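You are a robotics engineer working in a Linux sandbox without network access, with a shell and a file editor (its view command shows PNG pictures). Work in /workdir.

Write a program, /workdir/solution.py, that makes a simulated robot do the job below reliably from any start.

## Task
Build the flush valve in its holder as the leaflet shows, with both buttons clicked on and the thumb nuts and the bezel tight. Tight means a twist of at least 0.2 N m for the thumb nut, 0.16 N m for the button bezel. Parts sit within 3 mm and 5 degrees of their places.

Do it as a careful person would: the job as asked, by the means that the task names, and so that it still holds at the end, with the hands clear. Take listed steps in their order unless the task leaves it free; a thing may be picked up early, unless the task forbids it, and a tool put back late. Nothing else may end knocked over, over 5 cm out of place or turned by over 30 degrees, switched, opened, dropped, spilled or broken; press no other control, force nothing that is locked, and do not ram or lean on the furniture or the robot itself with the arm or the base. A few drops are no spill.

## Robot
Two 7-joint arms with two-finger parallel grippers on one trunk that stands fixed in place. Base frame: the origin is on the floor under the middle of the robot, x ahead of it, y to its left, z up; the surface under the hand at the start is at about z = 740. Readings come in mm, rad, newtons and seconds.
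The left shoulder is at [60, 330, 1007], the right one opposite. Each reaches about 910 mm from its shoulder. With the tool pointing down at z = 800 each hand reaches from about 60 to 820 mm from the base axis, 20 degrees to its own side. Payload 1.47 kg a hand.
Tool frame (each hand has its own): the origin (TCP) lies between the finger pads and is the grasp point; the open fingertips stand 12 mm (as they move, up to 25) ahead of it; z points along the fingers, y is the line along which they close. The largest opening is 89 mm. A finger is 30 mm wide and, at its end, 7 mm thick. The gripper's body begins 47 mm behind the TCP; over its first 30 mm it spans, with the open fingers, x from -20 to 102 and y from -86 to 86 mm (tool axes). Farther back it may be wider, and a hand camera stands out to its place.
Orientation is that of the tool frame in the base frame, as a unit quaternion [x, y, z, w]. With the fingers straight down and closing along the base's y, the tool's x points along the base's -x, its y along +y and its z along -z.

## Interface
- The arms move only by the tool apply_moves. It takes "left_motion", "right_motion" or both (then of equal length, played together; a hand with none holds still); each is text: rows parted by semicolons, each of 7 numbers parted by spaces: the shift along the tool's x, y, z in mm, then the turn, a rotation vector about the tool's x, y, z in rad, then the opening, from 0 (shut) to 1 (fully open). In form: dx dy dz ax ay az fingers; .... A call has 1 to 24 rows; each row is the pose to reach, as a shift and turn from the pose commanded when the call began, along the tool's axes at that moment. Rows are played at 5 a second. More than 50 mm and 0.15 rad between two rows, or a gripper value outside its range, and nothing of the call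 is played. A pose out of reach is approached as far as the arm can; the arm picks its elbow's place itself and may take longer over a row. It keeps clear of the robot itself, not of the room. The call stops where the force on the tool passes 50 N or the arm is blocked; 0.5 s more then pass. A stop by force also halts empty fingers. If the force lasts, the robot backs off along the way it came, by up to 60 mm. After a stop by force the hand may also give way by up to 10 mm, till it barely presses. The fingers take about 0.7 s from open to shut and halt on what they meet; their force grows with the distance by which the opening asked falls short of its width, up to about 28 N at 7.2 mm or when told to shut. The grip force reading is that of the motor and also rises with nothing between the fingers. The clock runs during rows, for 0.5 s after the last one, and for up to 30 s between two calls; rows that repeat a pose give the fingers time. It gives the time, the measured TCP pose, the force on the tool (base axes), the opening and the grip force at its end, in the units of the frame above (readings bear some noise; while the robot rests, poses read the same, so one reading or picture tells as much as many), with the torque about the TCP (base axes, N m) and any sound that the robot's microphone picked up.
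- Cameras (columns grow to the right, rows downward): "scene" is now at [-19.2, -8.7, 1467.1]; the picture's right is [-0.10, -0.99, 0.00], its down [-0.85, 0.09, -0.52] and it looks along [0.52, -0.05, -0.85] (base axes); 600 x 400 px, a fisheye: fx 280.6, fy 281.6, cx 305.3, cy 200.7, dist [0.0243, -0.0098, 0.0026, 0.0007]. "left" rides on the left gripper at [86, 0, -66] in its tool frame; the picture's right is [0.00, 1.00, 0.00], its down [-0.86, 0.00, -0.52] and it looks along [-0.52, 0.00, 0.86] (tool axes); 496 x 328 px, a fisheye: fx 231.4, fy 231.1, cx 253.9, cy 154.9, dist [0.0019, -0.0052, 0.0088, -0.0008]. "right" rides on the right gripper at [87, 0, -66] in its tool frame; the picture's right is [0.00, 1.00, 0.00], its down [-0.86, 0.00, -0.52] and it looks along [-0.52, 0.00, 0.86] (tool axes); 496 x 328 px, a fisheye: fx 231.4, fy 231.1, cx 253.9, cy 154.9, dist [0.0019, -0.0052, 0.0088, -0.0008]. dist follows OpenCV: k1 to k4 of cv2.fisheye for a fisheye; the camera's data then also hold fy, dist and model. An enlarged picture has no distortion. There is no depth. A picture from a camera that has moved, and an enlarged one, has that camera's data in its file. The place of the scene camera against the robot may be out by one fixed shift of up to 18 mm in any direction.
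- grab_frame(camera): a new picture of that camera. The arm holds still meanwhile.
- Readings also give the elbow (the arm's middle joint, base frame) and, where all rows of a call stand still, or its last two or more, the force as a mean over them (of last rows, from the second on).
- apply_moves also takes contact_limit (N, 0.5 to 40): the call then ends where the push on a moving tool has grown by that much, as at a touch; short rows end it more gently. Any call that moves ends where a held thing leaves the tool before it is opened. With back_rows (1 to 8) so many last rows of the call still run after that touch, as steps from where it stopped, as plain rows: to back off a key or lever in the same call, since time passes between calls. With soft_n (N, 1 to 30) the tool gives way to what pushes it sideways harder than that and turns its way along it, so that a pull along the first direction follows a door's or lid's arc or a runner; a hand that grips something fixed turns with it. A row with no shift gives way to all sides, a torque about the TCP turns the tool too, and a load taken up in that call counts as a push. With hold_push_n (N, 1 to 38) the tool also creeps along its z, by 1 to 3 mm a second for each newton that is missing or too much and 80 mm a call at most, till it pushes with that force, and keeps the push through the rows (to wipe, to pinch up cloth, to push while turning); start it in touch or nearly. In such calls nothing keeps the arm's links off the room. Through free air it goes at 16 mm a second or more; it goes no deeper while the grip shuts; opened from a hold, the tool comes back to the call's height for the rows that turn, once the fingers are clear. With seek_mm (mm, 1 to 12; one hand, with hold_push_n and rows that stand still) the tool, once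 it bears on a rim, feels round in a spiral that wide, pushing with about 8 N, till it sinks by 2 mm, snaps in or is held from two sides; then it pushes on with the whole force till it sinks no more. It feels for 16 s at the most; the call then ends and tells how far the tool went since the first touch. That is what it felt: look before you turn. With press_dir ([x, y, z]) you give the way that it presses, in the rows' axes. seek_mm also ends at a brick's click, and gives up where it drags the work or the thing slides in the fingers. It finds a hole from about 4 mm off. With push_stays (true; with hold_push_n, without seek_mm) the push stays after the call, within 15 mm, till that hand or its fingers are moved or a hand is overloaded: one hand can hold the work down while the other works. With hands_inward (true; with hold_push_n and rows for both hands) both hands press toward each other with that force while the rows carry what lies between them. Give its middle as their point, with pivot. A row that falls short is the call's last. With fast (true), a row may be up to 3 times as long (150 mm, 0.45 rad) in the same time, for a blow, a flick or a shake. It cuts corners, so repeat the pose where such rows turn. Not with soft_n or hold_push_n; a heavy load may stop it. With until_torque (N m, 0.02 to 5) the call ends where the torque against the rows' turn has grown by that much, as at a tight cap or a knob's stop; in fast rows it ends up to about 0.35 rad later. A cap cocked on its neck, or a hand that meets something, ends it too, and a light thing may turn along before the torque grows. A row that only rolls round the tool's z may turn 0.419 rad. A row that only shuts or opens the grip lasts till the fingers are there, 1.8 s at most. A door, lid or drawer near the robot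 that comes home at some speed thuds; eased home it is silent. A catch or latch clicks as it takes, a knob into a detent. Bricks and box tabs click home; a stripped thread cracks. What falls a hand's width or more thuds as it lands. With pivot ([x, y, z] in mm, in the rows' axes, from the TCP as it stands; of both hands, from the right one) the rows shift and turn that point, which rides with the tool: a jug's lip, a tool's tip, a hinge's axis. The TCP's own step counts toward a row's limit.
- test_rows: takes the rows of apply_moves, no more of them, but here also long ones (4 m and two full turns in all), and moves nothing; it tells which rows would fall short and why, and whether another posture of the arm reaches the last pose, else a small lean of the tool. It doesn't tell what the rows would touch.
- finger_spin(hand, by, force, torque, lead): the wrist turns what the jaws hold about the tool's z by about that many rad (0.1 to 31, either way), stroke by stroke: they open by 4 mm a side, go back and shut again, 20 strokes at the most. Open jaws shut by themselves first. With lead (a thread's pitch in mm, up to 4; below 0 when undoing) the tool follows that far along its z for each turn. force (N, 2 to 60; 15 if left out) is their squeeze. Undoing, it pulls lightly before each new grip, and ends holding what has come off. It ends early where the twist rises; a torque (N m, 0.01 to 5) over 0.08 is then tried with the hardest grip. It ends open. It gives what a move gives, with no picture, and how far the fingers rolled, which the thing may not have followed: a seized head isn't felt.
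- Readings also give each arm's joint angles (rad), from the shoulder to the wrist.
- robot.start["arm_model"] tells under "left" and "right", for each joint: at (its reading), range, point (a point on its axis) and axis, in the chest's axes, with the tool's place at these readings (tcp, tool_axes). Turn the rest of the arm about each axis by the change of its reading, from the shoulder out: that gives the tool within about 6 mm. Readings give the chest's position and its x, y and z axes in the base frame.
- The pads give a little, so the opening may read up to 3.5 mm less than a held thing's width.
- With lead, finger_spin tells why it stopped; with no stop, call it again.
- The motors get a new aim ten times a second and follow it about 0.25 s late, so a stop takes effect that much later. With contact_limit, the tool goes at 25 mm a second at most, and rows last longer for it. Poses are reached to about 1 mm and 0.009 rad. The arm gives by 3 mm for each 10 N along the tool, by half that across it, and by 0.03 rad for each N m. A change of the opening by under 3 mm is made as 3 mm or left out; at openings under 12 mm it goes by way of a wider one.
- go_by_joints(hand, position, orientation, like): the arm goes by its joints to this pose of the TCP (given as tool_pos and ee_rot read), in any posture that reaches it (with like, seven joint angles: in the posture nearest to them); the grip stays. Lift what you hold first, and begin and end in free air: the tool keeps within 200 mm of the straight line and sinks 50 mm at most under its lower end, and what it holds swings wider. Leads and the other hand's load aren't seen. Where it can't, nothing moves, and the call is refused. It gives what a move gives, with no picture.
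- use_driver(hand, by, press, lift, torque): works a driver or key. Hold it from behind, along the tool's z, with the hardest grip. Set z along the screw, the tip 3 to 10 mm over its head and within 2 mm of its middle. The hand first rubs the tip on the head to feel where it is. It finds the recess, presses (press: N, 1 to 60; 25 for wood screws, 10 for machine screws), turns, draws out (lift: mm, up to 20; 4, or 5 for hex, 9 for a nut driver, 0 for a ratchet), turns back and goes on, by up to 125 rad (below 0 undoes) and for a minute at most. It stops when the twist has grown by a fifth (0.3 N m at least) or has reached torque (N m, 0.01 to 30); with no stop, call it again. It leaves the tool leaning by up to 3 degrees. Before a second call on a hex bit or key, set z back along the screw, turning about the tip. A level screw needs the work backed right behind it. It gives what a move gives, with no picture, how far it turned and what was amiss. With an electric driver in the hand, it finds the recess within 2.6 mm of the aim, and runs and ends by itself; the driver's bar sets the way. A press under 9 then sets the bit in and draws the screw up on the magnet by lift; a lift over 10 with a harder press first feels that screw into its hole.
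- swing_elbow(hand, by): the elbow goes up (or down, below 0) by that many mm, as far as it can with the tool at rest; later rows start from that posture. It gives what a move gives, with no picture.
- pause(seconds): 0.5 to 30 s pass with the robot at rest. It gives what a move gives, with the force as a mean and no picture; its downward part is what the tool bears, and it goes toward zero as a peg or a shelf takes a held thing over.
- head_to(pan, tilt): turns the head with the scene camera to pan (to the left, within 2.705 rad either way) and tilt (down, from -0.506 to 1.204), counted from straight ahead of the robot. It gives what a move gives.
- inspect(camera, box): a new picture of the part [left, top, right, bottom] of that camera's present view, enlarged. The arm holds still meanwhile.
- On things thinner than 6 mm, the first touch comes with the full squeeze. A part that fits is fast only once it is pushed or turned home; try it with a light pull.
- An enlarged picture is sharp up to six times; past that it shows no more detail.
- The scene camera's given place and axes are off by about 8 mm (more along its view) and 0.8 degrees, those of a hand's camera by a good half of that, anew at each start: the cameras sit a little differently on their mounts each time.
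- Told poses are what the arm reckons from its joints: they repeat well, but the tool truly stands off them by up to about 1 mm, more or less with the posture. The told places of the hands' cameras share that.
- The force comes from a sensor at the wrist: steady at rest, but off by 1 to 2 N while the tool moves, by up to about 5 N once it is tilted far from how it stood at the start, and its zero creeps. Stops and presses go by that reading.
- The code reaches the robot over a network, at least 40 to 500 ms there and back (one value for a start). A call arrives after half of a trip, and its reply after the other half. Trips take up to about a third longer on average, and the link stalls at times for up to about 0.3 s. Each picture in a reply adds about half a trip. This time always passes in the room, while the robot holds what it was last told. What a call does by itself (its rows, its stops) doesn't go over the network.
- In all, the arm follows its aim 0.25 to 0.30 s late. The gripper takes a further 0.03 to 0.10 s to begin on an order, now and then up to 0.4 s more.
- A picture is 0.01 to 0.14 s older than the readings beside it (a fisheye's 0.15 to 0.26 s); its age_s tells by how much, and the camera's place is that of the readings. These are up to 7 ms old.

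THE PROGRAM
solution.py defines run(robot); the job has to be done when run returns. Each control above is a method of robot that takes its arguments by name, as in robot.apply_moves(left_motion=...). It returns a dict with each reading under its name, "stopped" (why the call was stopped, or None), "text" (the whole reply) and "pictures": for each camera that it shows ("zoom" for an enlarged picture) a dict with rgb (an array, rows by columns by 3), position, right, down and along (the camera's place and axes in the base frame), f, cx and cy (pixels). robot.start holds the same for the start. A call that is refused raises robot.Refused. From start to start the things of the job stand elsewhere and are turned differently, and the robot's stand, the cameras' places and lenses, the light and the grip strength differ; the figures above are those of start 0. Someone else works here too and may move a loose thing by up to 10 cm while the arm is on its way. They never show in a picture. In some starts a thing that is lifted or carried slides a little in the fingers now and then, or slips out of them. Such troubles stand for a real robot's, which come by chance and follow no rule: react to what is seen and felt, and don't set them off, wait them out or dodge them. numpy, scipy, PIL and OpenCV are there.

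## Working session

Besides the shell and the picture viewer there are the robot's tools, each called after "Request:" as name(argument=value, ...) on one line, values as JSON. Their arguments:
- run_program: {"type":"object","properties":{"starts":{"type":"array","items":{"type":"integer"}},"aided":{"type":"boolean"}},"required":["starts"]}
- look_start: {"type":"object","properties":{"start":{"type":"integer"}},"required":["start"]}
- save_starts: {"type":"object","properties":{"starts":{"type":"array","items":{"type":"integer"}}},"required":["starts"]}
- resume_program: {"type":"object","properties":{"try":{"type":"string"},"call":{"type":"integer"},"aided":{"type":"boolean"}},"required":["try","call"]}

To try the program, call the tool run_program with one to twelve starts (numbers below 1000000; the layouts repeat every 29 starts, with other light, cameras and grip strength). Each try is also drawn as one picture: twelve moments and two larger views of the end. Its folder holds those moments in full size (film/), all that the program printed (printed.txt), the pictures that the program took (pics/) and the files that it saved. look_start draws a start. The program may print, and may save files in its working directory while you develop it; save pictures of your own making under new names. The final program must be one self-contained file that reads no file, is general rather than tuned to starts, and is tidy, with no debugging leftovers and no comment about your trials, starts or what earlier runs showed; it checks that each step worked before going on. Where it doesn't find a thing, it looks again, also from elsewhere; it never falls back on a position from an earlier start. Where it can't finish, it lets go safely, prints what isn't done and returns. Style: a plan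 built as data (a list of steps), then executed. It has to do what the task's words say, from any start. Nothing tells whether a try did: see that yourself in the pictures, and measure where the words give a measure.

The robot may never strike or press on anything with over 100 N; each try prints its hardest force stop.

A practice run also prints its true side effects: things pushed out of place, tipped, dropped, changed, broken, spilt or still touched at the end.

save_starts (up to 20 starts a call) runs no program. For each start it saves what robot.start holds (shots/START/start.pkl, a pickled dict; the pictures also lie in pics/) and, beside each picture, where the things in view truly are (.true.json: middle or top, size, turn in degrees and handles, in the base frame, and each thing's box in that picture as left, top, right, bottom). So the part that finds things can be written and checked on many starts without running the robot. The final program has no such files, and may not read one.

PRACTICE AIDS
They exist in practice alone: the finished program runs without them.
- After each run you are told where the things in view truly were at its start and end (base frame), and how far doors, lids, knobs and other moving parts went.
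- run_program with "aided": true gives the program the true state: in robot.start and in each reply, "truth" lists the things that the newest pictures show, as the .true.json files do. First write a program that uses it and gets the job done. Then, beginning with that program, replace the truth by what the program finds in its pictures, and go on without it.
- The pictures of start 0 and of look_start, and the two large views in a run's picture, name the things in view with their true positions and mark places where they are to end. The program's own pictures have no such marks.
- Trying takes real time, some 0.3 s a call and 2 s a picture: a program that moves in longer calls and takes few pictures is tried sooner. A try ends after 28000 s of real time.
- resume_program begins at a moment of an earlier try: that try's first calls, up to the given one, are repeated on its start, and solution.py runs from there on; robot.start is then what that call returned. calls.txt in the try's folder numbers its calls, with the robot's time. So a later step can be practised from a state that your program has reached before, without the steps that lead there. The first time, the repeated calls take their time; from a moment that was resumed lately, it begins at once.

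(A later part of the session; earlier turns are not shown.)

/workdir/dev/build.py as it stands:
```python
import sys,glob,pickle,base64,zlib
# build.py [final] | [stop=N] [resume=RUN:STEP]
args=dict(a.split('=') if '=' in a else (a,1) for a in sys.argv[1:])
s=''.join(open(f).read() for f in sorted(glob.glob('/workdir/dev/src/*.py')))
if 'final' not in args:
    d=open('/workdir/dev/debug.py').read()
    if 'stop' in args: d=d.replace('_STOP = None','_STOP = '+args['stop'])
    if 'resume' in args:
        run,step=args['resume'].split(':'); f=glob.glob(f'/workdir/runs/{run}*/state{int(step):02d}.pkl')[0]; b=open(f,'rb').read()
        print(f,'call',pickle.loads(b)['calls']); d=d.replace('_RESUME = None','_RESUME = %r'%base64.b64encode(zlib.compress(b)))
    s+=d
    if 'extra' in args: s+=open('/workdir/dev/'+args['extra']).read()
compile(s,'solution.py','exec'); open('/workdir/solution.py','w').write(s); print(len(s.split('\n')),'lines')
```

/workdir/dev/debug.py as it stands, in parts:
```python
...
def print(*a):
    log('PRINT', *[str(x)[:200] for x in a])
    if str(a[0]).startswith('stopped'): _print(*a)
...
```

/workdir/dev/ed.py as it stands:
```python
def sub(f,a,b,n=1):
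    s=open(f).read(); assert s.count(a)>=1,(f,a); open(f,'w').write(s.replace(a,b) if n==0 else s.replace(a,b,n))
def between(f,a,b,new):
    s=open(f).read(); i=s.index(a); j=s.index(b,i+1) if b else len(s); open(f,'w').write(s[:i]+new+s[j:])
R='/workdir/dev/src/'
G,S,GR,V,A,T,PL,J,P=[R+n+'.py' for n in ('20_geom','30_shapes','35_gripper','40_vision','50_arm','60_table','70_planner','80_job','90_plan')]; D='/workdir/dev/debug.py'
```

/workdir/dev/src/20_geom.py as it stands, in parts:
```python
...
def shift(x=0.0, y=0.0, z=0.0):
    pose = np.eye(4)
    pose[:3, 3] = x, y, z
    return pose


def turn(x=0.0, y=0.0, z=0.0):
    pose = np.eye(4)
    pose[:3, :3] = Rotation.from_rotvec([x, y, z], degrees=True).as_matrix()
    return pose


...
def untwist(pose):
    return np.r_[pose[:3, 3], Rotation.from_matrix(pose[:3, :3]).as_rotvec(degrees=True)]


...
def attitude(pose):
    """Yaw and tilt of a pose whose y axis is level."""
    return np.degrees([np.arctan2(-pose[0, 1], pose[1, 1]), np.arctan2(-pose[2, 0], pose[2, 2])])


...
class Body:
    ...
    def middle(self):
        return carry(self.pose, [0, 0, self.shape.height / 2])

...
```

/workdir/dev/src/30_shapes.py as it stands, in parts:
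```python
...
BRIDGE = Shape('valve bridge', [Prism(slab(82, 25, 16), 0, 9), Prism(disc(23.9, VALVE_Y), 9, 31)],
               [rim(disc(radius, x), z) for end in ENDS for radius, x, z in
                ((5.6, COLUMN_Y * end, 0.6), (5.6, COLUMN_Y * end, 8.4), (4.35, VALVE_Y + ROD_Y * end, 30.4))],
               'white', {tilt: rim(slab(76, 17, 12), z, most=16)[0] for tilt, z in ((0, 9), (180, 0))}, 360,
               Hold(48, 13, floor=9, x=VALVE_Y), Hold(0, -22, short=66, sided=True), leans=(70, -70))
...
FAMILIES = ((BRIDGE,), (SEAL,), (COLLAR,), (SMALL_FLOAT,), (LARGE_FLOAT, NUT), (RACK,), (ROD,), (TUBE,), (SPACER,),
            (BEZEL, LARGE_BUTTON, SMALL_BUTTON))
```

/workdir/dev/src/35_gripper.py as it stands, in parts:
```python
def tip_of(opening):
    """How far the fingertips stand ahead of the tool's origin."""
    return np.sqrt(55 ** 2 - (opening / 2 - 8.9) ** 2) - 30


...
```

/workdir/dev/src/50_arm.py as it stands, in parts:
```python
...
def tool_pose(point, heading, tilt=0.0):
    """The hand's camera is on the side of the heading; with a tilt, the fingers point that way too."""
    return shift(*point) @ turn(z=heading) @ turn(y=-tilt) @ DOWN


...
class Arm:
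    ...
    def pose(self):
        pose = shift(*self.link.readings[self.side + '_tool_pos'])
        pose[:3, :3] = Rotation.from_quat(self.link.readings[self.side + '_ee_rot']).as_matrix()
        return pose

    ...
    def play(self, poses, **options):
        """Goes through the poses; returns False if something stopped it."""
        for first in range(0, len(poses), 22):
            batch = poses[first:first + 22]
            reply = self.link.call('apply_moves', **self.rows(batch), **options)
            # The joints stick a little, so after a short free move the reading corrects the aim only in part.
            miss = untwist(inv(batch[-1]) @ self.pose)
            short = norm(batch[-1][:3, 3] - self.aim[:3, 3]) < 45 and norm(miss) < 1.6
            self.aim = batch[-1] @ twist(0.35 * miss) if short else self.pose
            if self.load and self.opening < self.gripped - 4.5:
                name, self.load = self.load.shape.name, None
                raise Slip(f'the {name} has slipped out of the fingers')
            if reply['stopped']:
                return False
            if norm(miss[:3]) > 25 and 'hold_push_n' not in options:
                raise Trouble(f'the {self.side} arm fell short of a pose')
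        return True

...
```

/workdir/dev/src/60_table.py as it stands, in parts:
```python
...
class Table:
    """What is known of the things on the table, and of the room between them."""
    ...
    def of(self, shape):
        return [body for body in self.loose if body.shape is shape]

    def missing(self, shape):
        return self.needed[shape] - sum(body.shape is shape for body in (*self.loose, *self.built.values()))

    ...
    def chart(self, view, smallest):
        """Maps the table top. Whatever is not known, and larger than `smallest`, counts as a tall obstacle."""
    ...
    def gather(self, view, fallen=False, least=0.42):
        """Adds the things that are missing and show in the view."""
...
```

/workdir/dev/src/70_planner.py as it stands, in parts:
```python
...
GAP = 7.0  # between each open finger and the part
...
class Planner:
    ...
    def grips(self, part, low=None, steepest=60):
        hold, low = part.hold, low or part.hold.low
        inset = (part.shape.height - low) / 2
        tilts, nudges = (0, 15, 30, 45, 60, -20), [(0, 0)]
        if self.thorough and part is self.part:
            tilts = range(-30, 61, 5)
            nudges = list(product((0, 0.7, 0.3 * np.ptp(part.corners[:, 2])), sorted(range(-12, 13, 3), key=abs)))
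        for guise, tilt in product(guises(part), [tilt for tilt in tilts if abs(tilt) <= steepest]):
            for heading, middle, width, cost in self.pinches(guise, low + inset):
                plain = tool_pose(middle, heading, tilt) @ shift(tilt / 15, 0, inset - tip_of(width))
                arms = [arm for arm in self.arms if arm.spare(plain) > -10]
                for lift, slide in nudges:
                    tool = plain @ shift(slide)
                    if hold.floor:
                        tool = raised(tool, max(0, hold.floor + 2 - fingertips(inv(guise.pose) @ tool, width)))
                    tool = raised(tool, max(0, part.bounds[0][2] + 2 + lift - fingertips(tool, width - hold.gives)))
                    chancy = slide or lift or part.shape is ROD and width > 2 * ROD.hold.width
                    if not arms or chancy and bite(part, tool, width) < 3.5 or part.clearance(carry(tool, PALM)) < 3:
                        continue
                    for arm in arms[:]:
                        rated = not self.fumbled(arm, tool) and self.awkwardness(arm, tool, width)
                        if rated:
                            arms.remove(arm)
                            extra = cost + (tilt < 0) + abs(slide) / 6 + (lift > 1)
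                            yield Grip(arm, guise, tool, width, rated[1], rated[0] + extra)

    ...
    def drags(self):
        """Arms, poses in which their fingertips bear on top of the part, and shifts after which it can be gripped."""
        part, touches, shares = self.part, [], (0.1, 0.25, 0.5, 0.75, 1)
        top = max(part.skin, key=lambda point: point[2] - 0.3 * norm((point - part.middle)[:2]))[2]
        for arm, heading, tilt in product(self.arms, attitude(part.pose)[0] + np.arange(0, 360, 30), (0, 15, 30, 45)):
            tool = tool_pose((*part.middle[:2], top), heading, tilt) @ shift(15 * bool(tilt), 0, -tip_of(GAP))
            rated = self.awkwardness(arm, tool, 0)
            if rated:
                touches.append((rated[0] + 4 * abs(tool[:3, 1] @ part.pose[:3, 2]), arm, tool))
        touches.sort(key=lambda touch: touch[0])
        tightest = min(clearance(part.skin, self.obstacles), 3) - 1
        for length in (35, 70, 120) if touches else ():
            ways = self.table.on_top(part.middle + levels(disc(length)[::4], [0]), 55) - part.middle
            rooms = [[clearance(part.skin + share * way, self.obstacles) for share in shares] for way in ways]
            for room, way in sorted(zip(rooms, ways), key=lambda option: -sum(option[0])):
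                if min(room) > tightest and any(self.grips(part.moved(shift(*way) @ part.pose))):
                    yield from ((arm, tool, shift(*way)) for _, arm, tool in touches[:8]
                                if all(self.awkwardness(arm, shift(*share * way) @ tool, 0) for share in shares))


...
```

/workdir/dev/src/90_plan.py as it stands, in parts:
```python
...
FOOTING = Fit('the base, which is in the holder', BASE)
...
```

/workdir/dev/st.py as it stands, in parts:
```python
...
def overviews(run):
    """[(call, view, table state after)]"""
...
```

```bash
cd /workdir; cat > /tmp/e.py <<'E'
exec(open('/workdir/dev/ed.py').read())
sub(PL,"sorted(range(-12, 13, 3), key=abs)","sorted(range(-15, 16, 3), key=abs)")
sub(PL,'''        for arm, heading, tilt in product(self.arms, attitude(part.pose)[0] + np.arange(0, 360, 30), (0, 15, 30, 45)):
            tool = tool_pose((*part.middle[:2], top), heading, tilt) @ shift(15 * bool(tilt), 0, -tip_of(GAP))
''','''        for arm, heading, (tilt, slide) in product(self.arms, attitude(part.pose)[0] + np.arange(0, 360, 30),
                                                   ((0, 0), (0, 14), (0, -14), (15, 15), (30, 15), (45, 15))):
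            tool = tool_pose((*part.middle[:2], top), heading, tilt) @ shift(slide, 0, -tip_of(GAP))
''')
sub(PL,"touches.append((rated[0] + 4 *","touches.append((rated[0] + abs(slide) / 4 + 4 *")
E
python /tmp/e.py; for k in 3 4 5 6 8; do NEAR=1 timeout 100 python dev/t_fall.py $k rod; done > /tmp/a.txt 2>&1 & timeout 550 python dev/t_survey.py > /tmp/b.txt 2>&1; wait; cat /tmp/a.txt /tmp/b.txt
```

```text
push rod 90 [   5 -115] NONE 4s
push rod 90 [ 69 -61] dragr0[ 30 -17] R0x>0:89 R60(13)>-30:0 R0 6s
push rod 90 [ 67 -17] NONE 3s
push rod 90 [71 60] L0(10)>0:89 R0x>0:89 R60(14)>-30:0 R0 6s
push rod 90 [-64 -65] NONE 4s
1 4.8 7.9s [ 5.04 -5.43 -7.96 -0.28  0.3  -0.01] [] [] back 110
2 3.1 8.9s [-6.17 -8.36 -7.48  0.19  0.52 -0.02] [] ['thumb nut', 'rod rack', 'push rod', 'column spacer', 'large flush button'] back 110
3 4.3 8.3s [ -2.17 -11.43   2.34  -0.11   0.12  -0.47] [] [] back 110
5 4.8 7.0s [ 2.63 -9.19 -8.   -0.95  0.2  -0.33] ['valve seal e1037 a0 r0.43'] ['float collar', 'small float', 'large float', 'overflow tube'] back 110
7 2.6 10.9s [ -3.73 -10.06 -12.93   0.74  -0.55   0.6 ] [] [] back 110
9 8.4 8.2s [-6.38 -2.8  14.05 -0.04  0.76  0.37] [] [] back 110
10 2.2 8.8s [ 11.08 -11.19 -17.42  -0.76  -0.33  -0.51] [] [] back 110
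12 3.8 8.6s [ -4.2   -9.2  -16.8   -0.82  -0.29   0.45] ['small flush button e1 a180 r0.72'] ['push rod'] back 140
13 2.3 8.6s [  0.7  -15.91  -9.36  -0.23   0.77   0.14] [] ['thumb nut', 'rod rack', 'push rod', 'button bezel'] back 110
16 2.9 8.0s [ 0.61 -8.22 -6.4   0.48 -0.51  0.35] [] [] back 110
17 3.3 8.6s [-6.02 -7.68  5.99  0.27  0.22 -0.76] [] [] back 250
18 2.3 7.9s [ -1.17 -11.33   3.39  -0.58  -0.95   0.27] ['valve bridge e624 a180 r0.44', 'large flush button e137 a116 r0.80', 'small flush button e883 a168 r0.49'] [] back 110
```

```bash
cd /workdir; SRC=/tmp/src_043 timeout 550 python dev/t_survey.py 2 5 12 13 18 > /tmp/b.txt 2>&1 & cat > /tmp/c.py <<'E'
exec(open('/workdir/dev/st.py').read())
for d in sorted(glob.glob('/workdir/runs/04[01]*/')):
    r=d.split('/')[-2]
    c,v,old=overviews(r)[0]; t0=time.time()
    tb=Table(old.needed); tb.block=old.block; tb.built={FOOTING:old.built[FOOTING]}
    tb.chart(v,95); tb.gather(v); tb.gather(v); tb.chart(v,50); out=[]
    for b in tb.loose:
        o=min(old.of(b.shape) or [b],key=lambda o:norm(o.middle-b.middle)); e=norm(o.middle-b.middle)
        a=norm(untwist(inv(o.pose@turn(z=90*(b.shape is BRIDGE)))@b.pose)[3:]) if b.shape.period==360 else 0
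        if e>8 or a>10 or b.rating<.55 or b.shape is BRIDGE: out.append('%s e%.0f a%.0f r%.2f'%(b.shape.name[-8:],e,a,b.rating))
    print(r,out,[s.name for f in FAMILIES for s in f if tb.missing(s)],'%.0fs'%(time.time()-t0),flush=True)
E
timeout 560 python /tmp/c.py; wait; cat /tmp/b.txt; cp /tmp/c.py dev/t_over.py
```

```text
040_start0 ['e bridge e0 a0 r0.97'] [] 9s
040_start10 ['e bridge e0 a0 r0.97'] [] 10s
040_start12 ['e bridge e0 a0 r0.96'] ['push rod'] 10s
040_start13 ['e bridge e0 a0 r0.98'] [] 9s
040_start14 ['e bridge e0 a0 r0.96'] [] 9s
040_start15 ['e bridge e0 a0 r0.96'] [] 10s
040_start16 ['e bridge e0 a0 r0.95'] [] 8s
040_start2 ['e bridge e0 a0 r0.96'] [] 8s
040_start6 ['e bridge e0 a0 r0.94'] [] 9s
040_start7 ['e bridge e0 a0 r0.96', 'h button e2 a180 r0.79'] [] 11s
041_start1 ['e bridge e0 a0 r0.96'] [] 8s
041_start11 ['e bridge e0 a0 r0.98'] [] 8s
041_start17 ['e bridge e0 a0 r0.93'] [] 9s
041_start18 ['e bridge e0 a0 r0.96', 'h button e136 a117 r0.80', 'h button e137 a109 r0.51'] [] 9s
041_start19 ['e bridge e0 a0 r0.96', 'h button e8 a180 r0.66'] ['thumb nut'] 9s
041_start3 ['e bridge e0 a0 r0.94'] [] 9s
041_start4 ['e bridge e0 a0 r0.98'] [] 10s
041_start5 ['e bridge e0 a0 r0.96'] [] 8s
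041_start8 ['e bridge e0 a0 r0.93'] [] 8s
041_start9 ['e bridge e0 a0 r0.94'] [] 9s
2 3.3 5.7s [-6.17 -8.36 -7.48  0.19  0.52 -0.02] [] ['thumb nut', 'rod rack', 'push rod', 'column spacer', 'large flush button'] back 110
5 5.3 4.3s [ 2.63 -9.19 -8.   -0.95  0.2  -0.33] ['valve seal e1037 a0 r0.43'] ['float collar', 'small float', 'large float', 'overflow tube'] back 110
12 3.9 5.5s [ -4.2   -9.2  -16.8   -0.82  -0.29   0.45] ['small flush button e1 a180 r0.72'] ['push rod'] back 140
13 2.3 5.3s [  0.7  -15.91  -9.36  -0.23   0.77   0.14] [] ['thumb nut', 'rod rack', 'push rod', 'button bezel'] back 110
18 2.1 6.7s [ -1.17 -11.33   3.39  -0.58  -0.95   0.27] ['large flush button e137 a116 r0.80', 'small flush button e883 a168 r0.49'] ['valve bridge'] back 110
```

```bash
cd /workdir; python dev/build.py && python -c "import solution" && python -m pyflakes solution.py 2>/dev/null | head; cp -r dev/src /tmp/src_044; cat dev/odd.sh
```

```text
2409 lines
# only the steps with something unusual
python /workdir/dev/sm.py "$@" | grep -E "^==|SEARCH|DROP|STUCK|REFUSED|CRASH|held\(|seek.*seek|sNone|\[[0-9]+ [a-zA-Z]" | cut -c1-${W:-420}
```

Request:
run_program(starts=[1,3,4,5,8,9,11,17,18,19], aided=true)

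```text
start 1: the program ran to its end; ended at 1575 s after 823 calls; force stops 0; side effects: none; picture: runs/044_start1/film.png
truly, at the start (base frame, mm): valve seal middle [526.0, 300.0, 748.0], turned -134.0 degrees; overflow tube middle [783.0, 192.0, 789.0], turned 77.0 degrees; large float middle [670.0, 257.0, 753.0], turned 144.0 degrees; float collar middle [751.0, 389.0, 747.0], turned 13.0 degrees; small float middle [586.0, 411.0, 751.0], turned 132.0 degrees; float collar middle [479.0, 396.0, 747.0], turned -159.0 degrees; column spacer middle [447.0, -70.0, 790.0], turned -84.0 degrees; push rod middle [565.0, -166.0, 763.0], turned -90.0 degrees; column spacer middle [700.0, 73.0, 790.0], turned 35.0 degrees; push rod middle [565.0, -214.0, 763.0], turned -90.0 degrees; valve bridge middle [461.0, 165.0, 755.0], turned 32.0 degrees; thumb nut middle [496.0, -140.0, 747.0], turned -173.0 degrees; thumb nut middle [683.0, -293.0, 747.0], turned -156.0 degrees; small flush button middle [703.0, -116.0, 749.0], turned 86.0 degrees; large flush button middle [556.0, -313.0, 752.0], turned 172.0 degrees; button bezel middle [525.0, -55.0, 756.0], turned 163.0 degrees
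truly, at the end (base frame, mm): valve seal middle [594.0, 100.0, 790.0], turned -158.0 degrees; overflow tube middle [594.0, 99.0, 835.0], turned 67.0 degrees; large float middle [594.0, 99.0, 805.0], turned 137.0 degrees; float collar middle [594.0, 99.0, 863.0], turned -15.0 degrees; small float middle [594.0, 99.0, 844.0], turned 105.0 degrees; float collar middle [594.0, 99.0, 826.0], turned 170.0 degrees; column spacer middle [597.0, 28.0, 826.0], turned -82.0 degrees; push rod middle [594.0, 112.0, 907.0], turned -60.0 degrees; column spacer middle [594.0, 162.0, 826.0], turned 48.0 degrees; valve bridge middle [595.0, 95.0, 891.0], turned -89.0 degrees; thumb nut middle [594.0, 161.0, 892.0], turned -176.0 degrees; thumb nut middle [596.0, 27.0, 892.0], turned -139.0 degrees; small flush button middle [595.0, 112.0, 919.0], turned -92.0 degrees; large flush button middle [595.0, 91.0, 919.0], turned -89.0 degrees; button bezel middle [595.0, 100.0, 912.0], turned 179.0 degrees

start 3: the program ran to its end; ended at 1538 s after 836 calls; force stops 0; side effects: none; picture: runs/044_start3/film.png
truly, at the start (base frame, mm): valve seal middle [428.0, 431.0, 748.0], turned 40.0 degrees; overflow tube middle [660.0, 176.0, 789.0], turned 142.0 degrees; large float middle [561.0, 539.0, 753.0], turned 163.0 degrees; float collar middle [423.0, 113.0, 747.0], turned 140.0 degrees; small float middle [602.0, 428.0, 751.0], turned 108.0 degrees; float collar middle [627.0, 265.0, 747.0], turned -5.0 degrees; column spacer middle [795.0, -112.0, 790.0], turned -12.0 degrees; push rod middle [515.0, -116.0, 763.0], turned -90.0 degrees; column spacer middle [690.0, 64.0, 790.0], turned 80.0 degrees; push rod middle [515.0, -164.0, 763.0], turned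 -90.0 degrees; valve bridge middle [430.0, 258.0, 755.0], turned -90.0 degrees; thumb nut middle [735.0, -255.0, 747.0], turned 47.0 degrees; thumb nut middle [365.0, 204.0, 747.0], turned -45.0 degrees; small flush button middle [396.0, -81.0, 749.0], turned 152.0 degrees; large flush button middle [587.0, -2.0, 752.0], turned 21.0 degrees; button bezel middle [509.0, -245.0, 756.0], turned -175.0 degrees
truly, at the end (base frame, mm): valve seal middle [544.0, 150.0, 790.0], turned -10.0 degrees; overflow tube middle [545.0, 150.0, 835.0], turned 141.0 degrees; large float middle [545.0, 151.0, 805.0], turned 119.0 degrees; float collar middle [545.0, 151.0, 825.0], turned 147.0 degrees; small float middle [545.0, 151.0, 844.0], turned 75.0 degrees; float collar middle [544.0, 151.0, 862.0], turned -12.0 degrees; column spacer middle [545.0, 78.0, 826.0], turned 20.0 degrees; push rod middle [544.0, 162.0, 907.0], turned -58.0 degrees; column spacer middle [544.0, 211.0, 826.0], turned 104.0 degrees; push rod middle [545.0, 138.0, 907.0], turned -107.0 degrees; valve bridge middle [544.0, 145.0, 891.0], turned -89.0 degrees; thumb nut middle [546.0, 78.0, 892.0], turned 66.0 degrees; thumb nut middle [544.0, 212.0, 892.0], turned -71.0 degrees; small flush button middle [544.0, 162.0, 919.0], turned -90.0 degrees; large flush button middle [545.0, 141.0, 919.0], turned -91.0 degrees; button bezel middle [544.0, 150.0, 912.0], turned -143.0 degrees

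start 4: the program ran to its end; ended at 1519 s after 834 calls; force stops 0; side effects: none; picture: runs/044_start4/film.png
truly, at the start (base frame, mm): valve seal middle [582.0, 289.0, 748.0], turned -54.0 degrees; overflow tube middle [479.0, 427.0, 789.0], turned -122.0 degrees; large float middle [677.0, 400.0, 753.0], turned -38.0 degrees; float collar middle [439.0, 288.0, 747.0], turned -69.0 degrees; small float middle [530.0, 181.0, 751.0], turned 74.0 degrees; float collar middle [665.0, 281.0, 747.0], turned 6.0 degrees; column spacer middle [455.0, -289.0, 790.0], turned -123.0 degrees; push rod middle [565.0, -216.0, 763.0], turned -90.0 degrees; column spacer middle [718.0, -53.0, 790.0], turned 148.0 degrees; push rod middle [565.0, -264.0, 763.0], turned -90.0 degrees; valve bridge middle [482.0, 35.0, 755.0], turned 72.0 degrees; thumb nut middle [518.0, -84.0, 747.0], turned -163.0 degrees; thumb nut middle [644.0, 167.0, 747.0], turned -87.0 degrees; small flush button middle [524.0, -411.0, 749.0], turned -146.0 degrees; large flush button middle [590.0, -84.0, 752.0], turned -107.0 degrees; button bezel middle [710.0, -139.0, 756.0], turned -60.0 degrees
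truly, at the end (base frame, mm): valve seal middle [595.0, 50.0, 790.0], turned -74.0 degrees; overflow tube middle [595.0, 50.0, 835.0], turned -165.0 degrees; large float middle [596.0, 50.0, 805.0], turned -69.0 degrees; float collar middle [596.0, 50.0, 862.0], turned -76.0 degrees; small float middle [596.0, 50.0, 844.0], turned 48.0 degrees; float collar middle [595.0, 50.0, 825.0], turned -16.0 degrees; column spacer middle [596.0, -22.0, 826.0], turned -95.0 degrees; push rod middle [595.0, 62.0, 907.0], turned -58.0 degrees; column spacer middle [594.0, 111.0, 826.0], turned 154.0 degrees; push rod middle [595.0, 39.0, 907.0], turned -60.0 degrees; valve bridge middle [595.0, 45.0, 891.0], turned -90.0 degrees; thumb nut middle [594.0, 112.0, 892.0], turned -129.0 degrees; thumb nut middle [596.0, -22.0, 892.0], turned -115.0 degrees; small flush button middle [595.0, 63.0, 919.0], turned -95.0 degrees; large flush button middle [595.0, 41.0, 919.0], turned -94.0 degrees; button bezel middle [595.0, 50.0, 912.0], turned -43.0 degrees

start 5: the program ran to its end; ended at 1977 s after 1024 calls; force stops 0; side effects: flush half on the floor; picture: runs/044_start5/film.png
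truly, at the start (base frame, mm): valve seal middle [531.0, 480.0, 748.0], turned 168.0 degrees; overflow tube middle [494.0, 259.0, 789.0], turned -74.0 degrees; large float middle [413.0, 441.0, 753.0], turned 0.0 degrees; float collar middle [632.0, 472.0, 747.0], turned 88.0 degrees; small float middle [606.0, 348.0, 751.0], turned 124.0 degrees; float collar middle [759.0, 368.0, 747.0], turned 62.0 degrees; column spacer middle [506.0, -106.0, 790.0], turned -65.0 degrees; push rod middle [565.0, -166.0, 763.0], turned -90.0 degrees; column spacer middle [656.0, -251.0, 790.0], turned 121.0 degrees; push rod middle [565.0, -214.0, 763.0], turned -90.0 degrees; valve bridge middle [466.0, 55.0, 755.0], turned -62.0 degrees; thumb nut middle [831.0, -113.0, 747.0], turned -80.0 degrees; thumb nut middle [731.0, 215.0, 747.0], turned -119.0 degrees; small flush button middle [511.0, -266.0, 749.0], turned 20.0 degrees; large flush button middle [454.0, -235.0, 752.0], turned -82.0 degrees; button bezel middle [728.0, 12.0, 756.0], turned -116.0 degrees
truly, at the end (base frame, mm): valve seal middle [594.0, 99.0, 790.0], turned 121.0 degrees; overflow tube middle [595.0, 99.0, 835.0], turned -88.0 degrees; large float middle [595.0, 100.0, 805.0], turned -42.0 degrees; float collar middle [596.0, 99.0, 862.0], turned 44.0 degrees; small float middle [596.0, 100.0, 844.0], turned 94.0 degrees; float collar middle [596.0, 100.0, 825.0], turned 33.0 degrees; column spacer middle [595.0, 161.0, 826.0], turned -35.0 degrees; push rod middle [594.0, 112.0, 907.0], turned -70.0 degrees; column spacer middle [594.0, 27.0, 826.0], turned 151.0 degrees; push rod middle [594.0, 88.0, 907.0], turned -90.0 degrees; valve bridge middle [594.0, 95.0, 891.0], turned -90.0 degrees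; thumb nut middle [595.0, 27.0, 892.0], turned -78.0 degrees; thumb nut middle [595.0, 161.0, 892.0], turned -147.0 degrees; small flush button middle [320.0, 243.0, 9.0], turned 0.0 degrees; large flush button middle [594.0, 90.0, 919.0], turned -82.0 degrees; button bezel middle [728.0, 12.0, 756.0], turned -116.0 degrees
stopped: the small flush button is nowhere to be seen

start 8: the program ran to its end; ended at 1514 s after 763 calls; force stops 1, the hardest at 50 N; side effects: none; picture: runs/044_start8/film.png
truly, at the start (base frame, mm): valve seal middle [429.0, 224.0, 748.0], turned -100.0 degrees; overflow tube middle [593.0, 276.0, 789.0], turned 100.0 degrees; large float middle [484.0, 325.0, 753.0], turned 16.0 degrees; float collar middle [641.0, 375.0, 747.0], turned 167.0 degrees; small float middle [450.0, 408.0, 751.0], turned 22.0 degrees; float collar middle [512.0, 222.0, 747.0], turned 50.0 degrees; column spacer middle [472.0, -82.0, 790.0], turned 149.0 degrees; push rod middle [565.0, -116.0, 763.0], turned -90.0 degrees; column spacer middle [650.0, 27.0, 790.0], turned 81.0 degrees; push rod middle [565.0, -164.0, 763.0], turned -90.0 degrees; valve bridge middle [457.0, 88.0, 755.0], turned -18.0 degrees; thumb nut middle [411.0, -184.0, 747.0], turned -136.0 degrees; thumb nut middle [420.0, -49.0, 747.0], turned -24.0 degrees; small flush button middle [742.0, 51.0, 749.0], turned -45.0 degrees; large flush button middle [614.0, -46.0, 752.0], turned -157.0 degrees; button bezel middle [763.0, -36.0, 756.0], turned -131.0 degrees
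truly, at the end (base frame, mm): valve seal middle [595.0, 149.0, 790.0], turned -114.0 degrees; overflow tube middle [595.0, 149.0, 835.0], turned 98.0 degrees; large float middle [595.0, 150.0, 805.0], turned 2.0 degrees; float collar middle [595.0, 149.0, 862.0], turned 154.0 degrees; small float middle [594.0, 150.0, 844.0], turned -11.0 degrees; float collar middle [595.0, 150.0, 825.0], turned 5.0 degrees; column spacer middle [596.0, 78.0, 826.0], turned 165.0 degrees; push rod middle [595.0, 162.0, 907.0], turned -60.0 degrees; column spacer middle [594.0, 211.0, 826.0], turned 99.0 degrees; push rod middle [595.0, 138.0, 907.0], turned -105.0 degrees; valve bridge middle [594.0, 144.0, 891.0], turned -89.0 degrees; thumb nut middle [596.0, 77.0, 892.0], turned -117.0 degrees; thumb nut middle [594.0, 211.0, 892.0], turned -22.0 degrees; small flush button middle [594.0, 162.0, 919.0], turned -91.0 degrees; large flush button middle [594.0, 140.0, 919.0], turned -88.0 degrees; button bezel middle [594.0, 149.0, 912.0], turned -114.0 degrees

start 9: the program ran to its end; ended at 1893 s after 961 calls; force stops 0; side effects: none; picture: runs/044_start9/film.png
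truly, at the start (base frame, mm): valve seal middle [648.0, 303.0, 748.0], turned -4.0 degrees; overflow tube middle [761.0, 305.0, 789.0], turned 140.0 degrees; large float middle [554.0, 406.0, 753.0], turned 100.0 degrees; float collar middle [779.0, 152.0, 747.0], turned 134.0 degrees; small float middle [796.0, 396.0, 751.0], turned 87.0 degrees; float collar middle [726.0, 580.0, 747.0], turned -104.0 degrees; column spacer middle [731.0, -125.0, 790.0], turned -145.0 degrees; column spacer middle [697.0, -21.0, 790.0], turned 12.0 degrees; valve bridge middle [554.0, 96.0, 755.0], turned -169.0 degrees; thumb nut middle [555.0, -8.0, 747.0], turned -14.0 degrees; thumb nut middle [572.0, 232.0, 747.0], turned -98.0 degrees; small flush button middle [871.0, -78.0, 749.0], turned -169.0 degrees; large flush button middle [569.0, -140.0, 752.0], turned -82.0 degrees; button bezel middle [720.0, -286.0, 756.0], turned 88.0 degrees; valve base middle [695.0, 145.0, 822.0], turned -90.0 degrees
truly, at the end (base frame, mm): valve seal middle [694.0, 149.0, 790.0], turned -21.0 degrees; overflow tube middle [695.0, 149.0, 835.0], turned 121.0 degrees; large float middle [695.0, 150.0, 805.0], turned 72.0 degrees; float collar middle [694.0, 150.0, 862.0], turned 121.0 degrees; small float middle [694.0, 149.0, 844.0], turned 87.0 degrees; float collar middle [695.0, 150.0, 825.0], turned -149.0 degrees; column spacer middle [696.0, 78.0, 826.0], turned -132.0 degrees; column spacer middle [694.0, 212.0, 826.0], turned 28.0 degrees; valve bridge middle [695.0, 145.0, 891.0], turned -90.0 degrees; thumb nut middle [696.0, 77.0, 892.0], turned -13.0 degrees; thumb nut middle [694.0, 211.0, 892.0], turned -111.0 degrees; small flush button middle [695.0, 162.0, 919.0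], turned -89.0 degrees; large flush button middle [695.0, 141.0, 919.0], turned -88.0 degrees; button bezel middle [695.0, 150.0, 912.0], turned 123.0 degrees

start 11: the program ran to its end; ended at 1696 s after 796 calls; force stops 0; side effects: none; picture: runs/044_start11/film.png
truly, at the start (base frame, mm): valve seal middle [635.0, 209.0, 748.0], turned 110.0 degrees; overflow tube middle [733.0, 243.0, 789.0], turned -25.0 degrees; large float middle [431.0, 26.0, 753.0], turned 117.0 degrees; float collar middle [731.0, 121.0, 747.0], turned 71.0 degrees; small float middle [494.0, 290.0, 751.0], turned 96.0 degrees; float collar middle [479.0, 206.0, 747.0], turned 107.0 degrees; column spacer middle [766.0, -272.0, 790.0], turned -101.0 degrees; push rod middle [565.0, -216.0, 763.0], turned -90.0 degrees; column spacer middle [503.0, 49.0, 790.0], turned 154.0 degrees; push rod middle [565.0, -264.0, 763.0], turned -90.0 degrees; valve bridge middle [467.0, -123.0, 755.0], turned -149.0 degrees; thumb nut middle [669.0, -196.0, 747.0], turned 117.0 degrees; thumb nut middle [798.0, 55.0, 747.0], turned -51.0 degrees; small flush button middle [465.0, -273.0, 749.0], turned 106.0 degrees; large flush button middle [642.0, -81.0, 752.0], turned 4.0 degrees; button bezel middle [739.0, -50.0, 756.0], turned -152.0 degrees
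truly, at the end (base frame, mm): valve seal middle [594.0, 50.0, 790.0], turned 96.0 degrees; overflow tube middle [595.0, 51.0, 835.0], turned -9.0 degrees; large float middle [594.0, 51.0, 805.0], turned 101.0 degrees; float collar middle [595.0, 51.0, 826.0], turned 73.0 degrees; small float middle [595.0, 51.0, 844.0], turned 67.0 degrees; float collar middle [595.0, 51.0, 863.0], turned 107.0 degrees; column spacer middle [595.0, -22.0, 826.0], turned -75.0 degrees; push rod middle [594.0, 62.0, 907.0], turned -60.0 degrees; column spacer middle [594.0, 112.0, 826.0], turned 168.0 degrees; push rod middle [594.0, 38.0, 907.0], turned -30.0 degrees; valve bridge middle [594.0, 45.0, 891.0], turned -89.0 degrees; thumb nut middle [596.0, -22.0, 892.0], turned 122.0 degrees; thumb nut middle [594.0, 112.0, 892.0], turned -48.0 degrees; small flush button middle [594.0, 62.0, 919.0], turned -90.0 degrees; large flush button middle [594.0, 40.0, 919.0], turned -89.0 degrees; button bezel middle [594.0, 50.0, 912.0], turned -135.0 degrees

start 17: the program ran to its end; ended at 1467 s after 798 calls; force stops 0; side effects: none; picture: runs/044_start17/film.png
truly, at the start (base frame, mm): valve seal middle [643.0, 145.0, 748.0], turned -165.0 degrees; overflow tube middle [769.0, 178.0, 789.0], turned 148.0 degrees; large float middle [494.0, 198.0, 753.0], turned -145.0 degrees; float collar middle [606.0, -132.0, 747.0], turned 87.0 degrees; small float middle [442.0, 367.0, 751.0], turned -19.0 degrees; float collar middle [690.0, 53.0, 747.0], turned 28.0 degrees; column spacer middle [541.0, -196.0, 790.0], turned 23.0 degrees; push rod middle [565.0, -266.0, 763.0], turned -90.0 degrees; column spacer middle [466.0, -321.0, 790.0], turned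 53.0 degrees; push rod middle [565.0, -314.0, 763.0], turned -90.0 degrees; valve bridge middle [459.0, -60.0, 755.0], turned 116.0 degrees; thumb nut middle [722.0, -275.0, 747.0], turned 3.0 degrees; thumb nut middle [496.0, 91.0, 747.0], turned 130.0 degrees; small flush button middle [436.0, -209.0, 749.0], turned 128.0 degrees; large flush button middle [498.0, -384.0, 752.0], turned -32.0 degrees; button bezel middle [677.0, -408.0, 756.0], turned -2.0 degrees
truly, at the end (base frame, mm): valve seal middle [595.0, 0.0, 790.0], turned 157.0 degrees; overflow tube middle [595.0, 0.0, 835.0], turned 155.0 degrees; large float middle [595.0, 1.0, 805.0], turned -154.0 degrees; float collar middle [596.0, 0.0, 862.0], turned -150.0 degrees; small float middle [595.0, 0.0, 844.0], turned -42.0 degrees; float collar middle [595.0, 0.0, 825.0], turned 17.0 degrees; column spacer middle [594.0, 61.0, 826.0], turned 69.0 degrees; push rod middle [595.0, 12.0, 907.0], turned -61.0 degrees; column spacer middle [595.0, -73.0, 826.0], turned 76.0 degrees; push rod middle [595.0, -12.0, 907.0], turned -31.0 degrees; valve bridge middle [595.0, -5.0, 891.0], turned -89.0 degrees; thumb nut middle [596.0, -73.0, 892.0], turned 5.0 degrees; thumb nut middle [594.0, 61.0, 892.0], turned 149.0 degrees; small flush button middle [595.0, 12.0, 919.0], turned -90.0 degrees; large flush button middle [595.0, -10.0, 919.0], turned -89.0 degrees; button bezel middle [595.0, 0.0, 912.0], turned 46.0 degrees

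start 18: the program ran to its end; ended at 1268 s after 680 calls; force stops 0; side effects: none; picture: runs/044_start18/film.png
truly, at the start (base frame, mm): valve seal middle [330.0, 425.0, 748.0], turned -31.0 degrees; overflow tube middle [542.0, 132.0, 789.0], turned 143.0 degrees; large float middle [472.0, 307.0, 753.0], turned -143.0 degrees; float collar middle [325.0, 248.0, 747.0], turned -11.0 degrees; small float middle [478.0, 434.0, 751.0], turned -153.0 degrees; float collar middle [577.0, 235.0, 747.0], turned 41.0 degrees; column spacer middle [567.0, -213.0, 790.0], turned 170.0 degrees; push rod middle [415.0, -116.0, 763.0], turned -90.0 degrees; column spacer middle [559.0, -63.0, 790.0], turned 111.0 degrees; push rod middle [415.0, -164.0, 763.0], turned -90.0 degrees; valve bridge middle [325.0, 103.0, 755.0], turned -127.0 degrees; thumb nut middle [461.0, -15.0, 747.0], turned 65.0 degrees; thumb nut middle [650.0, 110.0, 747.0], turned 69.0 degrees; small flush button middle [334.0, -166.0, 749.0], turned 156.0 degrees; large flush button middle [327.0, -30.0, 752.0], turned 59.0 degrees; button bezel middle [433.0, -285.0, 756.0], turned 70.0 degrees
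truly, at the end (base frame, mm): valve seal middle [444.0, 151.0, 790.0], turned -68.0 degrees; overflow tube middle [445.0, 150.0, 835.0], turned 142.0 degrees; large float middle [445.0, 151.0, 805.0], turned -144.0 degrees; float collar middle [444.0, 151.0, 825.0], turned -42.0 degrees; small float middle [444.0, 151.0, 844.0], turned 162.0 degrees; float collar middle [445.0, 151.0, 862.0], turned 28.0 degrees; column spacer middle [446.0, 78.0, 826.0], turned -157.0 degrees; push rod middle [444.0, 162.0, 907.0], turned -60.0 degrees; column spacer middle [444.0, 213.0, 826.0], turned 140.0 degrees; push rod middle [445.0, 138.0, 907.0], turned -45.0 degrees; valve bridge middle [445.0, 145.0, 891.0], turned -89.0 degrees; thumb nut middle [445.0, 212.0, 892.0], turned 67.0 degrees; thumb nut middle [446.0, 78.0, 892.0], turned 54.0 degrees; small flush button middle [285.0, 80.0, 749.0], turned 92.0 degrees; large flush button middle [327.0, -30.0, 752.0], turned 59.0 degrees; button bezel middle [433.0, -285.0, 756.0], turned 70.0 degrees
stopped: too much went wrong in trying to put the large button on its rod

start 19: the program ran to its end; ended at 1617 s after 799 calls; force stops 0; side effects: none; picture: runs/044_start19/film.png
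truly, at the start (base frame, mm): valve seal middle [446.0, 302.0, 748.0], turned -101.0 degrees; overflow tube middle [730.0, -126.0, 789.0], turned -81.0 degrees; large float middle [533.0, 320.0, 753.0], turned -163.0 degrees; float collar middle [621.0, 108.0, 747.0], turned 124.0 degrees; small float middle [666.0, 188.0, 751.0], turned 123.0 degrees; float collar middle [721.0, 62.0, 747.0], turned 167.0 degrees; column spacer middle [493.0, -163.0, 790.0], turned 56.0 degrees; push rod middle [565.0, -316.0, 763.0], turned -90.0 degrees; column spacer middle [432.0, -143.0, 790.0], turned 163.0 degrees; push rod middle [565.0, -364.0, 763.0], turned -90.0 degrees; valve bridge middle [497.0, 110.0, 755.0], turned 89.0 degrees; thumb nut middle [682.0, 3.0, 747.0], turned 129.0 degrees; small flush button middle [551.0, -195.0, 749.0], turned 179.0 degrees; large flush button middle [442.0, -452.0, 752.0], turned -17.0 degrees; button bezel middle [677.0, -390.0, 756.0], turned -83.0 degrees; valve base middle [595.0, -55.0, 822.0], turned -90.0 degrees
truly, at the end (base frame, mm): valve seal middle [594.0, -52.0, 790.0], turned -127.0 degrees; overflow tube middle [594.0, -51.0, 835.0], turned -64.0 degrees; large float middle [594.0, -52.0, 805.0], turned 170.0 degrees; float collar middle [595.0, -52.0, 825.0], turned 112.0 degrees; small float middle [594.0, -52.0, 844.0], turned 111.0 degrees; float collar middle [595.0, -52.0, 862.0], turned 151.0 degrees; column spacer middle [594.0, 10.0, 826.0], turned 66.0 degrees; push rod middle [595.0, -39.0, 907.0], turned -63.0 degrees; column spacer middle [595.0, -123.0, 826.0], turned 167.0 degrees; push rod middle [595.0, -64.0, 907.0], turned -16.0 degrees; valve bridge middle [595.0, -57.0, 891.0], turned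 -90.0 degrees; thumb nut middle [594.0, 11.0, 892.0], turned 59.0 degrees; thumb nut middle [596.0, -123.0, 892.0], turned 129.0 degrees; small flush button middle [595.0, -39.0, 919.0], turned -85.0 degrees; large flush button middle [595.0, -61.0, 919.0], turned -89.0 degrees; button bezel middle [595.0, -52.0, 912.0], turned -67.0 degrees
```

```bash
cd /workdir; W=700 bash dev/odd.sh 044
```

```text
== 044_start1
21@735: L0 [755 the button bezel has slipped out of the fingers] SEARCH(756) L15 ok s1.4/.88
== 044_start11
19@631: R0> L60> held(685 r1.00 d8) L0 held(712 r0.97 d4) ok s2.9/.97
== 044_start17
== 044_start18
17@552: R0> [568 the large flush button does not lie as it seemed to] SEARCH(569) L0> [587 the large flush button does not lie as it seemed to] SEARCH(588) L15> [616 the large flush button does not lie as it seemed to] SEARCH(617) L0> held(652 r0.95 d18) R60> [678 the large flush button does not lie as it seemed to] [678 too much went wrong in trying to put the large button on its]
== 044_start19
3@80: R0 [92 the overflow tube does not lie as it seemed to] SEARCH(93) R15 ok s0.3/.92
19@615: R0> thud [636 the small flush button has slipped out of the fingers] SEARCH(637) L60> L0 ok s4.0/.90 s3.1/.98 s3.8/.95 [726 1.2]
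== 044_start3
10@331: L0 thud [350 the valve bridge has slipped out of the fingers] sNone/.00 SEARCH(359) R0 ok s0.3/.96
== 044_start4
8@291: R15 held(316 r0.84 d3) ok s-0.5/.89
== 044_start5
6@187: L0 held(209 r0.93 d4) ok s0.2/.96
10@330: L0 held(353 r0.95 d3) ok s0.1/.92
19@611: R0> L60> held(665 r0.98 d8) L0 seek seek STUCK(705) seek seek STUCK(717) seek seek STUCK(729) seek seek STUCK(741) [742 the small flush button does not go on] L0 seek seek STUCK(787) held(790 r0.94 d4) seek seek STUCK(799) seek seek STUCK(811) seek seek STUCK(823) [824 the small flush button does not go on] thud [827 the small flush button has slipped out of the fingers] thud SEARCH(828) [850 PRINT examine none [630.  60. 755.]] [863 PRINT examine none [640. 150. 755.]] [877 PRINT examine none [760. 140. 755.]] [890 PRINT examine none [594.1  94.9 820. ]] [903 PRINT examine none [484.1  94.9 740. ]] [916 PRINT examine none [724.1  94.9 740. ]] [929 PRINT examine none [484.1 324.9 740
== 044_start8
16@507: L0 held(528 r0.88 d5) held(532 r0.83 d3) seek ok s0.4/.92
19@595: L15> L60> held(646 r0.91 d9) L0 ok s0.6/.95
== 044_start9
3@104: L0 [114 the overflow tube does not lie as it seemed to] SEARCH(115) L0 ok s0.2/.93
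16@546: R0> L15 thud [592 the push rod has slipped out of the fingers] sNone/.00 SEARCH(600) R60> L15 seek ok s1.5/.95
19@732: R45> [753 the small flush button has slipped out of the fingers] SEARCH(754) [776 PRINT examine none [730. 110. 755.]] [789 PRINT examine none [740. 200. 755.]] R45> L60> L0 ok s0.5/.98
```

```bash
cd /workdir; awk '$1>=575 && $1<=720' runs/044_start5/log.txt | grep -v test_rows | cut -c1-215 | sed 's/flush button//; s/apply_moves//'
```

```text
 582  1055   held large  [594.3  88.4 961.6] rot[  1.7  -1.1 -89. ] r0.96 d [ 0.2  0.2 -0.3  0.6  1.6 -0.4] truth [595.0, 91.0, 973.0] y-90.0 t0 z961.0
 582  1055   sight valve bridge [-1.   0.3  0.3] yaw 0.5 sup 0.90
 586  1058   held large  [593.   88.5 930.8] rot[ -0.1   0.3 -89.8] r0.96 d [ 0.4 -0.1 -0.2  0.1  0.   0.3] truth [594.0, 91.0, 942.0] y-90.0 t2 z930.0
 586  1058   sight valve bridge [-0.8  0.4  0.4] yaw 0.5 sup 0.90
 589  1061   slide True err [-0.3 -0.1 -0.6] bottom [593.5  88.2 916.2] F [0.0, 0.6, 0.5]
 593  1064   seat 0.0 large  [593.1  87.9 908. ] rot[  0.3  -0.1 -82.2] r0.96 truth [594.0, 90.0, 920.0] y-82.0 t0 z908.0
 593  1064 PRINT done: put the large button on its rod
 594  1066 STEP 18 click the button on real 1621
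 599  1069   seat 0.2 large  [593.7  88.  908.2] rot[  0.3  -0.2 -81.9] r0.98 truth [594.0, 90.0, 920.0] y-82.0 t0 z908.0
 603  1074      {'contact_limit': 3} | [593.2, 88.4, 956.7] F [-0.1, 0.7, 0.6] w 0.0 stopped in row 8 (left hand): TOUCH's li []
 604  1077      {'hold_push_n': 38, 'soft_n': 2} | [594.0, 88.0, 955.2] F [-0.6, 1.7, 38.3] w 0.0  ['heard: snap']
 605  1080      {'hold_push_n': 38, 'soft_n': 2} | [594.0, 88.2, 955.2] F [0.5, 1.1, 38.9] w 0.0  []
 610  1087   seat -1.3 large  [593.1  88.3 906.7] rot[  0.2  -0.4 -81.9] r0.95 truth [593.0, 91.0, 919.0] y-82.0 t0 z907.0
 610  1087 PRINT felt: -0.8
 610  1087 PRINT done: click the button on
 611  1089 STEP 19 put the small button on its rod real 1676
 612  1089   choose right [ 510.4 -265.9  774.6] h-70 t0.0 w24/38 -> [434.1 113.  775.6] h150 t0.0 cost 2.5 STOP 4.1s
 616  1099   refresh small  [ 521.  -261.5  749. ] rot[ 116.2   20.8 -116.2] r0.98 truth [511.0, -266.0, 749.0] y20.0 t90 z740.0
 618  1100   spot small  [ 520.9 -261.3  749. ] rot[ 116.2   20.9 -116.2] r1.00
 619  1100   choose right [ 509.7 -265.5  774.6] h-70 t0.0 w24/38 -> [434.1 113.  775.6] h150 t0.0 cost 2.5 STOP 4.1s
 619  1100 TAKE R0>
 623  1106   spot small  [ 521.1 -260.6  749. ] rot[ 116.1   21.  -116.1] r1.00
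 627  1110   spot small  [ 520.8 -260.6  749. ] rot[ 116.1   21.1 -116.1] r0.99
 635  1125   held small  [428.7 101.3 818.6] rot[-45.6  81.4  49.3] r0.98 d [-0.2  0.1  1.  -0.6  2.4 -0.8] truth [433.0, 113.0, 819.0] y119.0 t90 z810.0
 643  1140   choose left [443.8 129.7 768. ] h240 t60.0 w41/55 -> [434.1  18.9 772.4] h270 t-30.0 cost 11.3 STOP 4.6s
 647  1144   refresh small  [424.1 104.4 749. ] rot[-46.4  81.1  46.4] r0.82 truth [432.0, 114.0, 749.0] y149.0 t90 z738.0
 649  1146   spot small  [423.8 104.3 749. ] rot[-46.3  81.1  46.3] r0.88
 650  1146   choose left [439.7 131.3 768. ] h239 t60.0 w41/55 -> [434.1  18.9 772.4] h-90 t-30.0 cost 11.3 STOP 0.4s
 650  1146 TAKE L60>
 654  1153   spot small  [424.8 103.7 749. ] rot[-45.3  81.5  45.3] r0.90
 658  1157   spot small  [425.1 103.8 749. ] rot[-45.4  81.4  45.4] r0.91
 665  1167   held small  [434.1  39.8 809.5] rot[-6.3  6.2 89.1] r0.98 d [-1.5 -0.6  2.9  0.2  7.6  0.9] truth [435.0, 38.0, 823.0] y-96.0 t1 z811.0
 670  1176   choose left [434.1  38.6 781. ] h-0 t0.0 w17/31 -> [594.1 112.5 958.5] h0 t0.0 cost 3.6 FINAL 0.1s
 673  1181   refresh small  [435.   34.7 740. ] rot[-0.  -0.  85.3] r0.83 truth [435.0, 35.0, 752.0] y-94.0 t0 z740.0
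 675  1182   spot small  [434.8  34.4 740. ] rot[-0.  -0.  85.5] r0.95
 676  1182   choose left [434.8  35.  781. ] h-5 t0.0 w17/31 -> [594.1 112.5 958.5] h0 t-0.0 cost 3.5 FINAL 0.2s
 676  1182 TAKE L0
 680  1186   spot small  [434.7  34.4 740. ] rot[-0.  -0.  85.9] r0.94
 684  1190   spot small  [434.3  34.2 740. ] rot[-0.  -0.  85.6] r0.96
 692  1199   held small  [594.7 111.7 966. ] rot[ 0.1 -0.5 90.5] r0.98 d [ 0.7  0.3 -0.6  0.1 -0.  -0.4] truth [595.0, 112.0, 978.0] y-90.0 t1 z966.0
 692  1199   sight valve bridge [-0.9  0.4  0.1] yaw 0.1 sup 0.96
 696  1202   held small  [593.5 111.5 936.1] rot[-0.7  0.  89.6] r0.98 d [ 0.4  0.2 -0.4 -0.3  0.7  0.3] truth [593.0, 112.0, 947.0] y-90.0 t0 z935.0
 696  1202   sight valve bridge [-1.   0.6  0.2] yaw 0.2 sup 0.93
 699  1206      {'contact_limit': 5} | [592.5, 113.6, 972.2] F [-0.1, 0.3, 0.8] w 17.2 stopped in row 5 (left hand): TOUCH's li []
 700  1212      {'hold_push_n': 8, 'seek_mm': 3, 'press_dir': [0.005999922001013987, 1.1999844002027975e-05, 0.999982000233997]} | [594.1, 118.3, 966.2] F [-0.5, 0.6, 1.4] w 17.2 stopped in row 3 (left ha
 702  1217      {'contact_limit': 5} | [595.1, 118.1, 966.4] F [-0.3, 0.4, 0.9] w 17.2 stopped in row 4 (left hand): TOUCH's li []
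 703  1234      {'hold_push_n': 8, 'seek_mm': 3, 'press_dir': [0.009999660011559608, 2.9998980034678824e-05, 0.9999500016999423]} | [595.0, 119.8, 966.1] F [0.3, -0.3, 8.8] w 17.2  []
 705  1239      {'contact_limit': 5} | [594.1, 120.8, 966.4] F [-0.4, 0.0, 1.1] w 17.2 stopped in row 4 (left hand): TOUCH's li []
 705  1239   slide False err [ 0.4  0.4 -0. ] bottom [595.2 120.2 926.3] F [-0.4, 0.0, 1.1]
 708  1241   held small  [593.7 120.  939.2] rot[-0.6  1.  90.2] r0.94 d [-0.5  0.2 -0.5 -1.1 -0.6 -0.1] truth [594.0, 121.0, 950.0] y-90.0 t1 z938.0
 708  1241   sight valve bridge [-1.   0.7  0.3] yaw 0.2 sup 0.95
 711  1244      {'contact_limit': 5} | [592.5, 113.1, 971.7] F [-0.7, 0.3, 1.1] w 17.2 stopped in row 4 (left hand): TOUCH's li []
 712  1250      {'hold_push_n': 8, 'seek_mm': 3, 'press_dir': [0.003927603312065481, 0.01801418056776265, 0.9998300171682658]} | [593.1, 117.7, 966.0] F [-0.4, -0.2, 1.3] w 17.6 stopped in row 3 (left han
 714  1255      {'contact_limit': 5} | [593.9, 117.4, 965.9] F [-0.3, 0.1, 0.5] w 17.6 stopped in row 4 (left hand): TOUCH's li []
 715  1272      {'hold_push_n': 8, 'seek_mm': 3, 'press_dir': [-0.0060476310945032355, 0.011975269508559977, 0.999910005489665]} | [596.1, 117.8, 965.6] F [-1.9, 0.6, 8.7] w 17.6  []
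 717  1278      {'contact_limit': 5} | [595.9, 117.2, 965.7] F [-0.2, 0.3, 0.9] w 17.6 stopped in row 4 (left hand): TOUCH's li []
 717  1278   slide False err [-0.2  0.  -0.5] bottom [597.4 117.3 926.1] F [-0.2, 0.3, 0.9]
 720  1280   held small  [596.3 117.7 939.2] rot[-0.8 -0.  91.4] r0.99 d [-0.3 -0.1 -0.6 -1.  -0.8 -0.6] truth [597.0, 118.0, 950.0] y-89.0 t0 z938.0
 720  1280   sight valve bridge [-1.   0.7  0.6] yaw 0.2 sup 0.95
```

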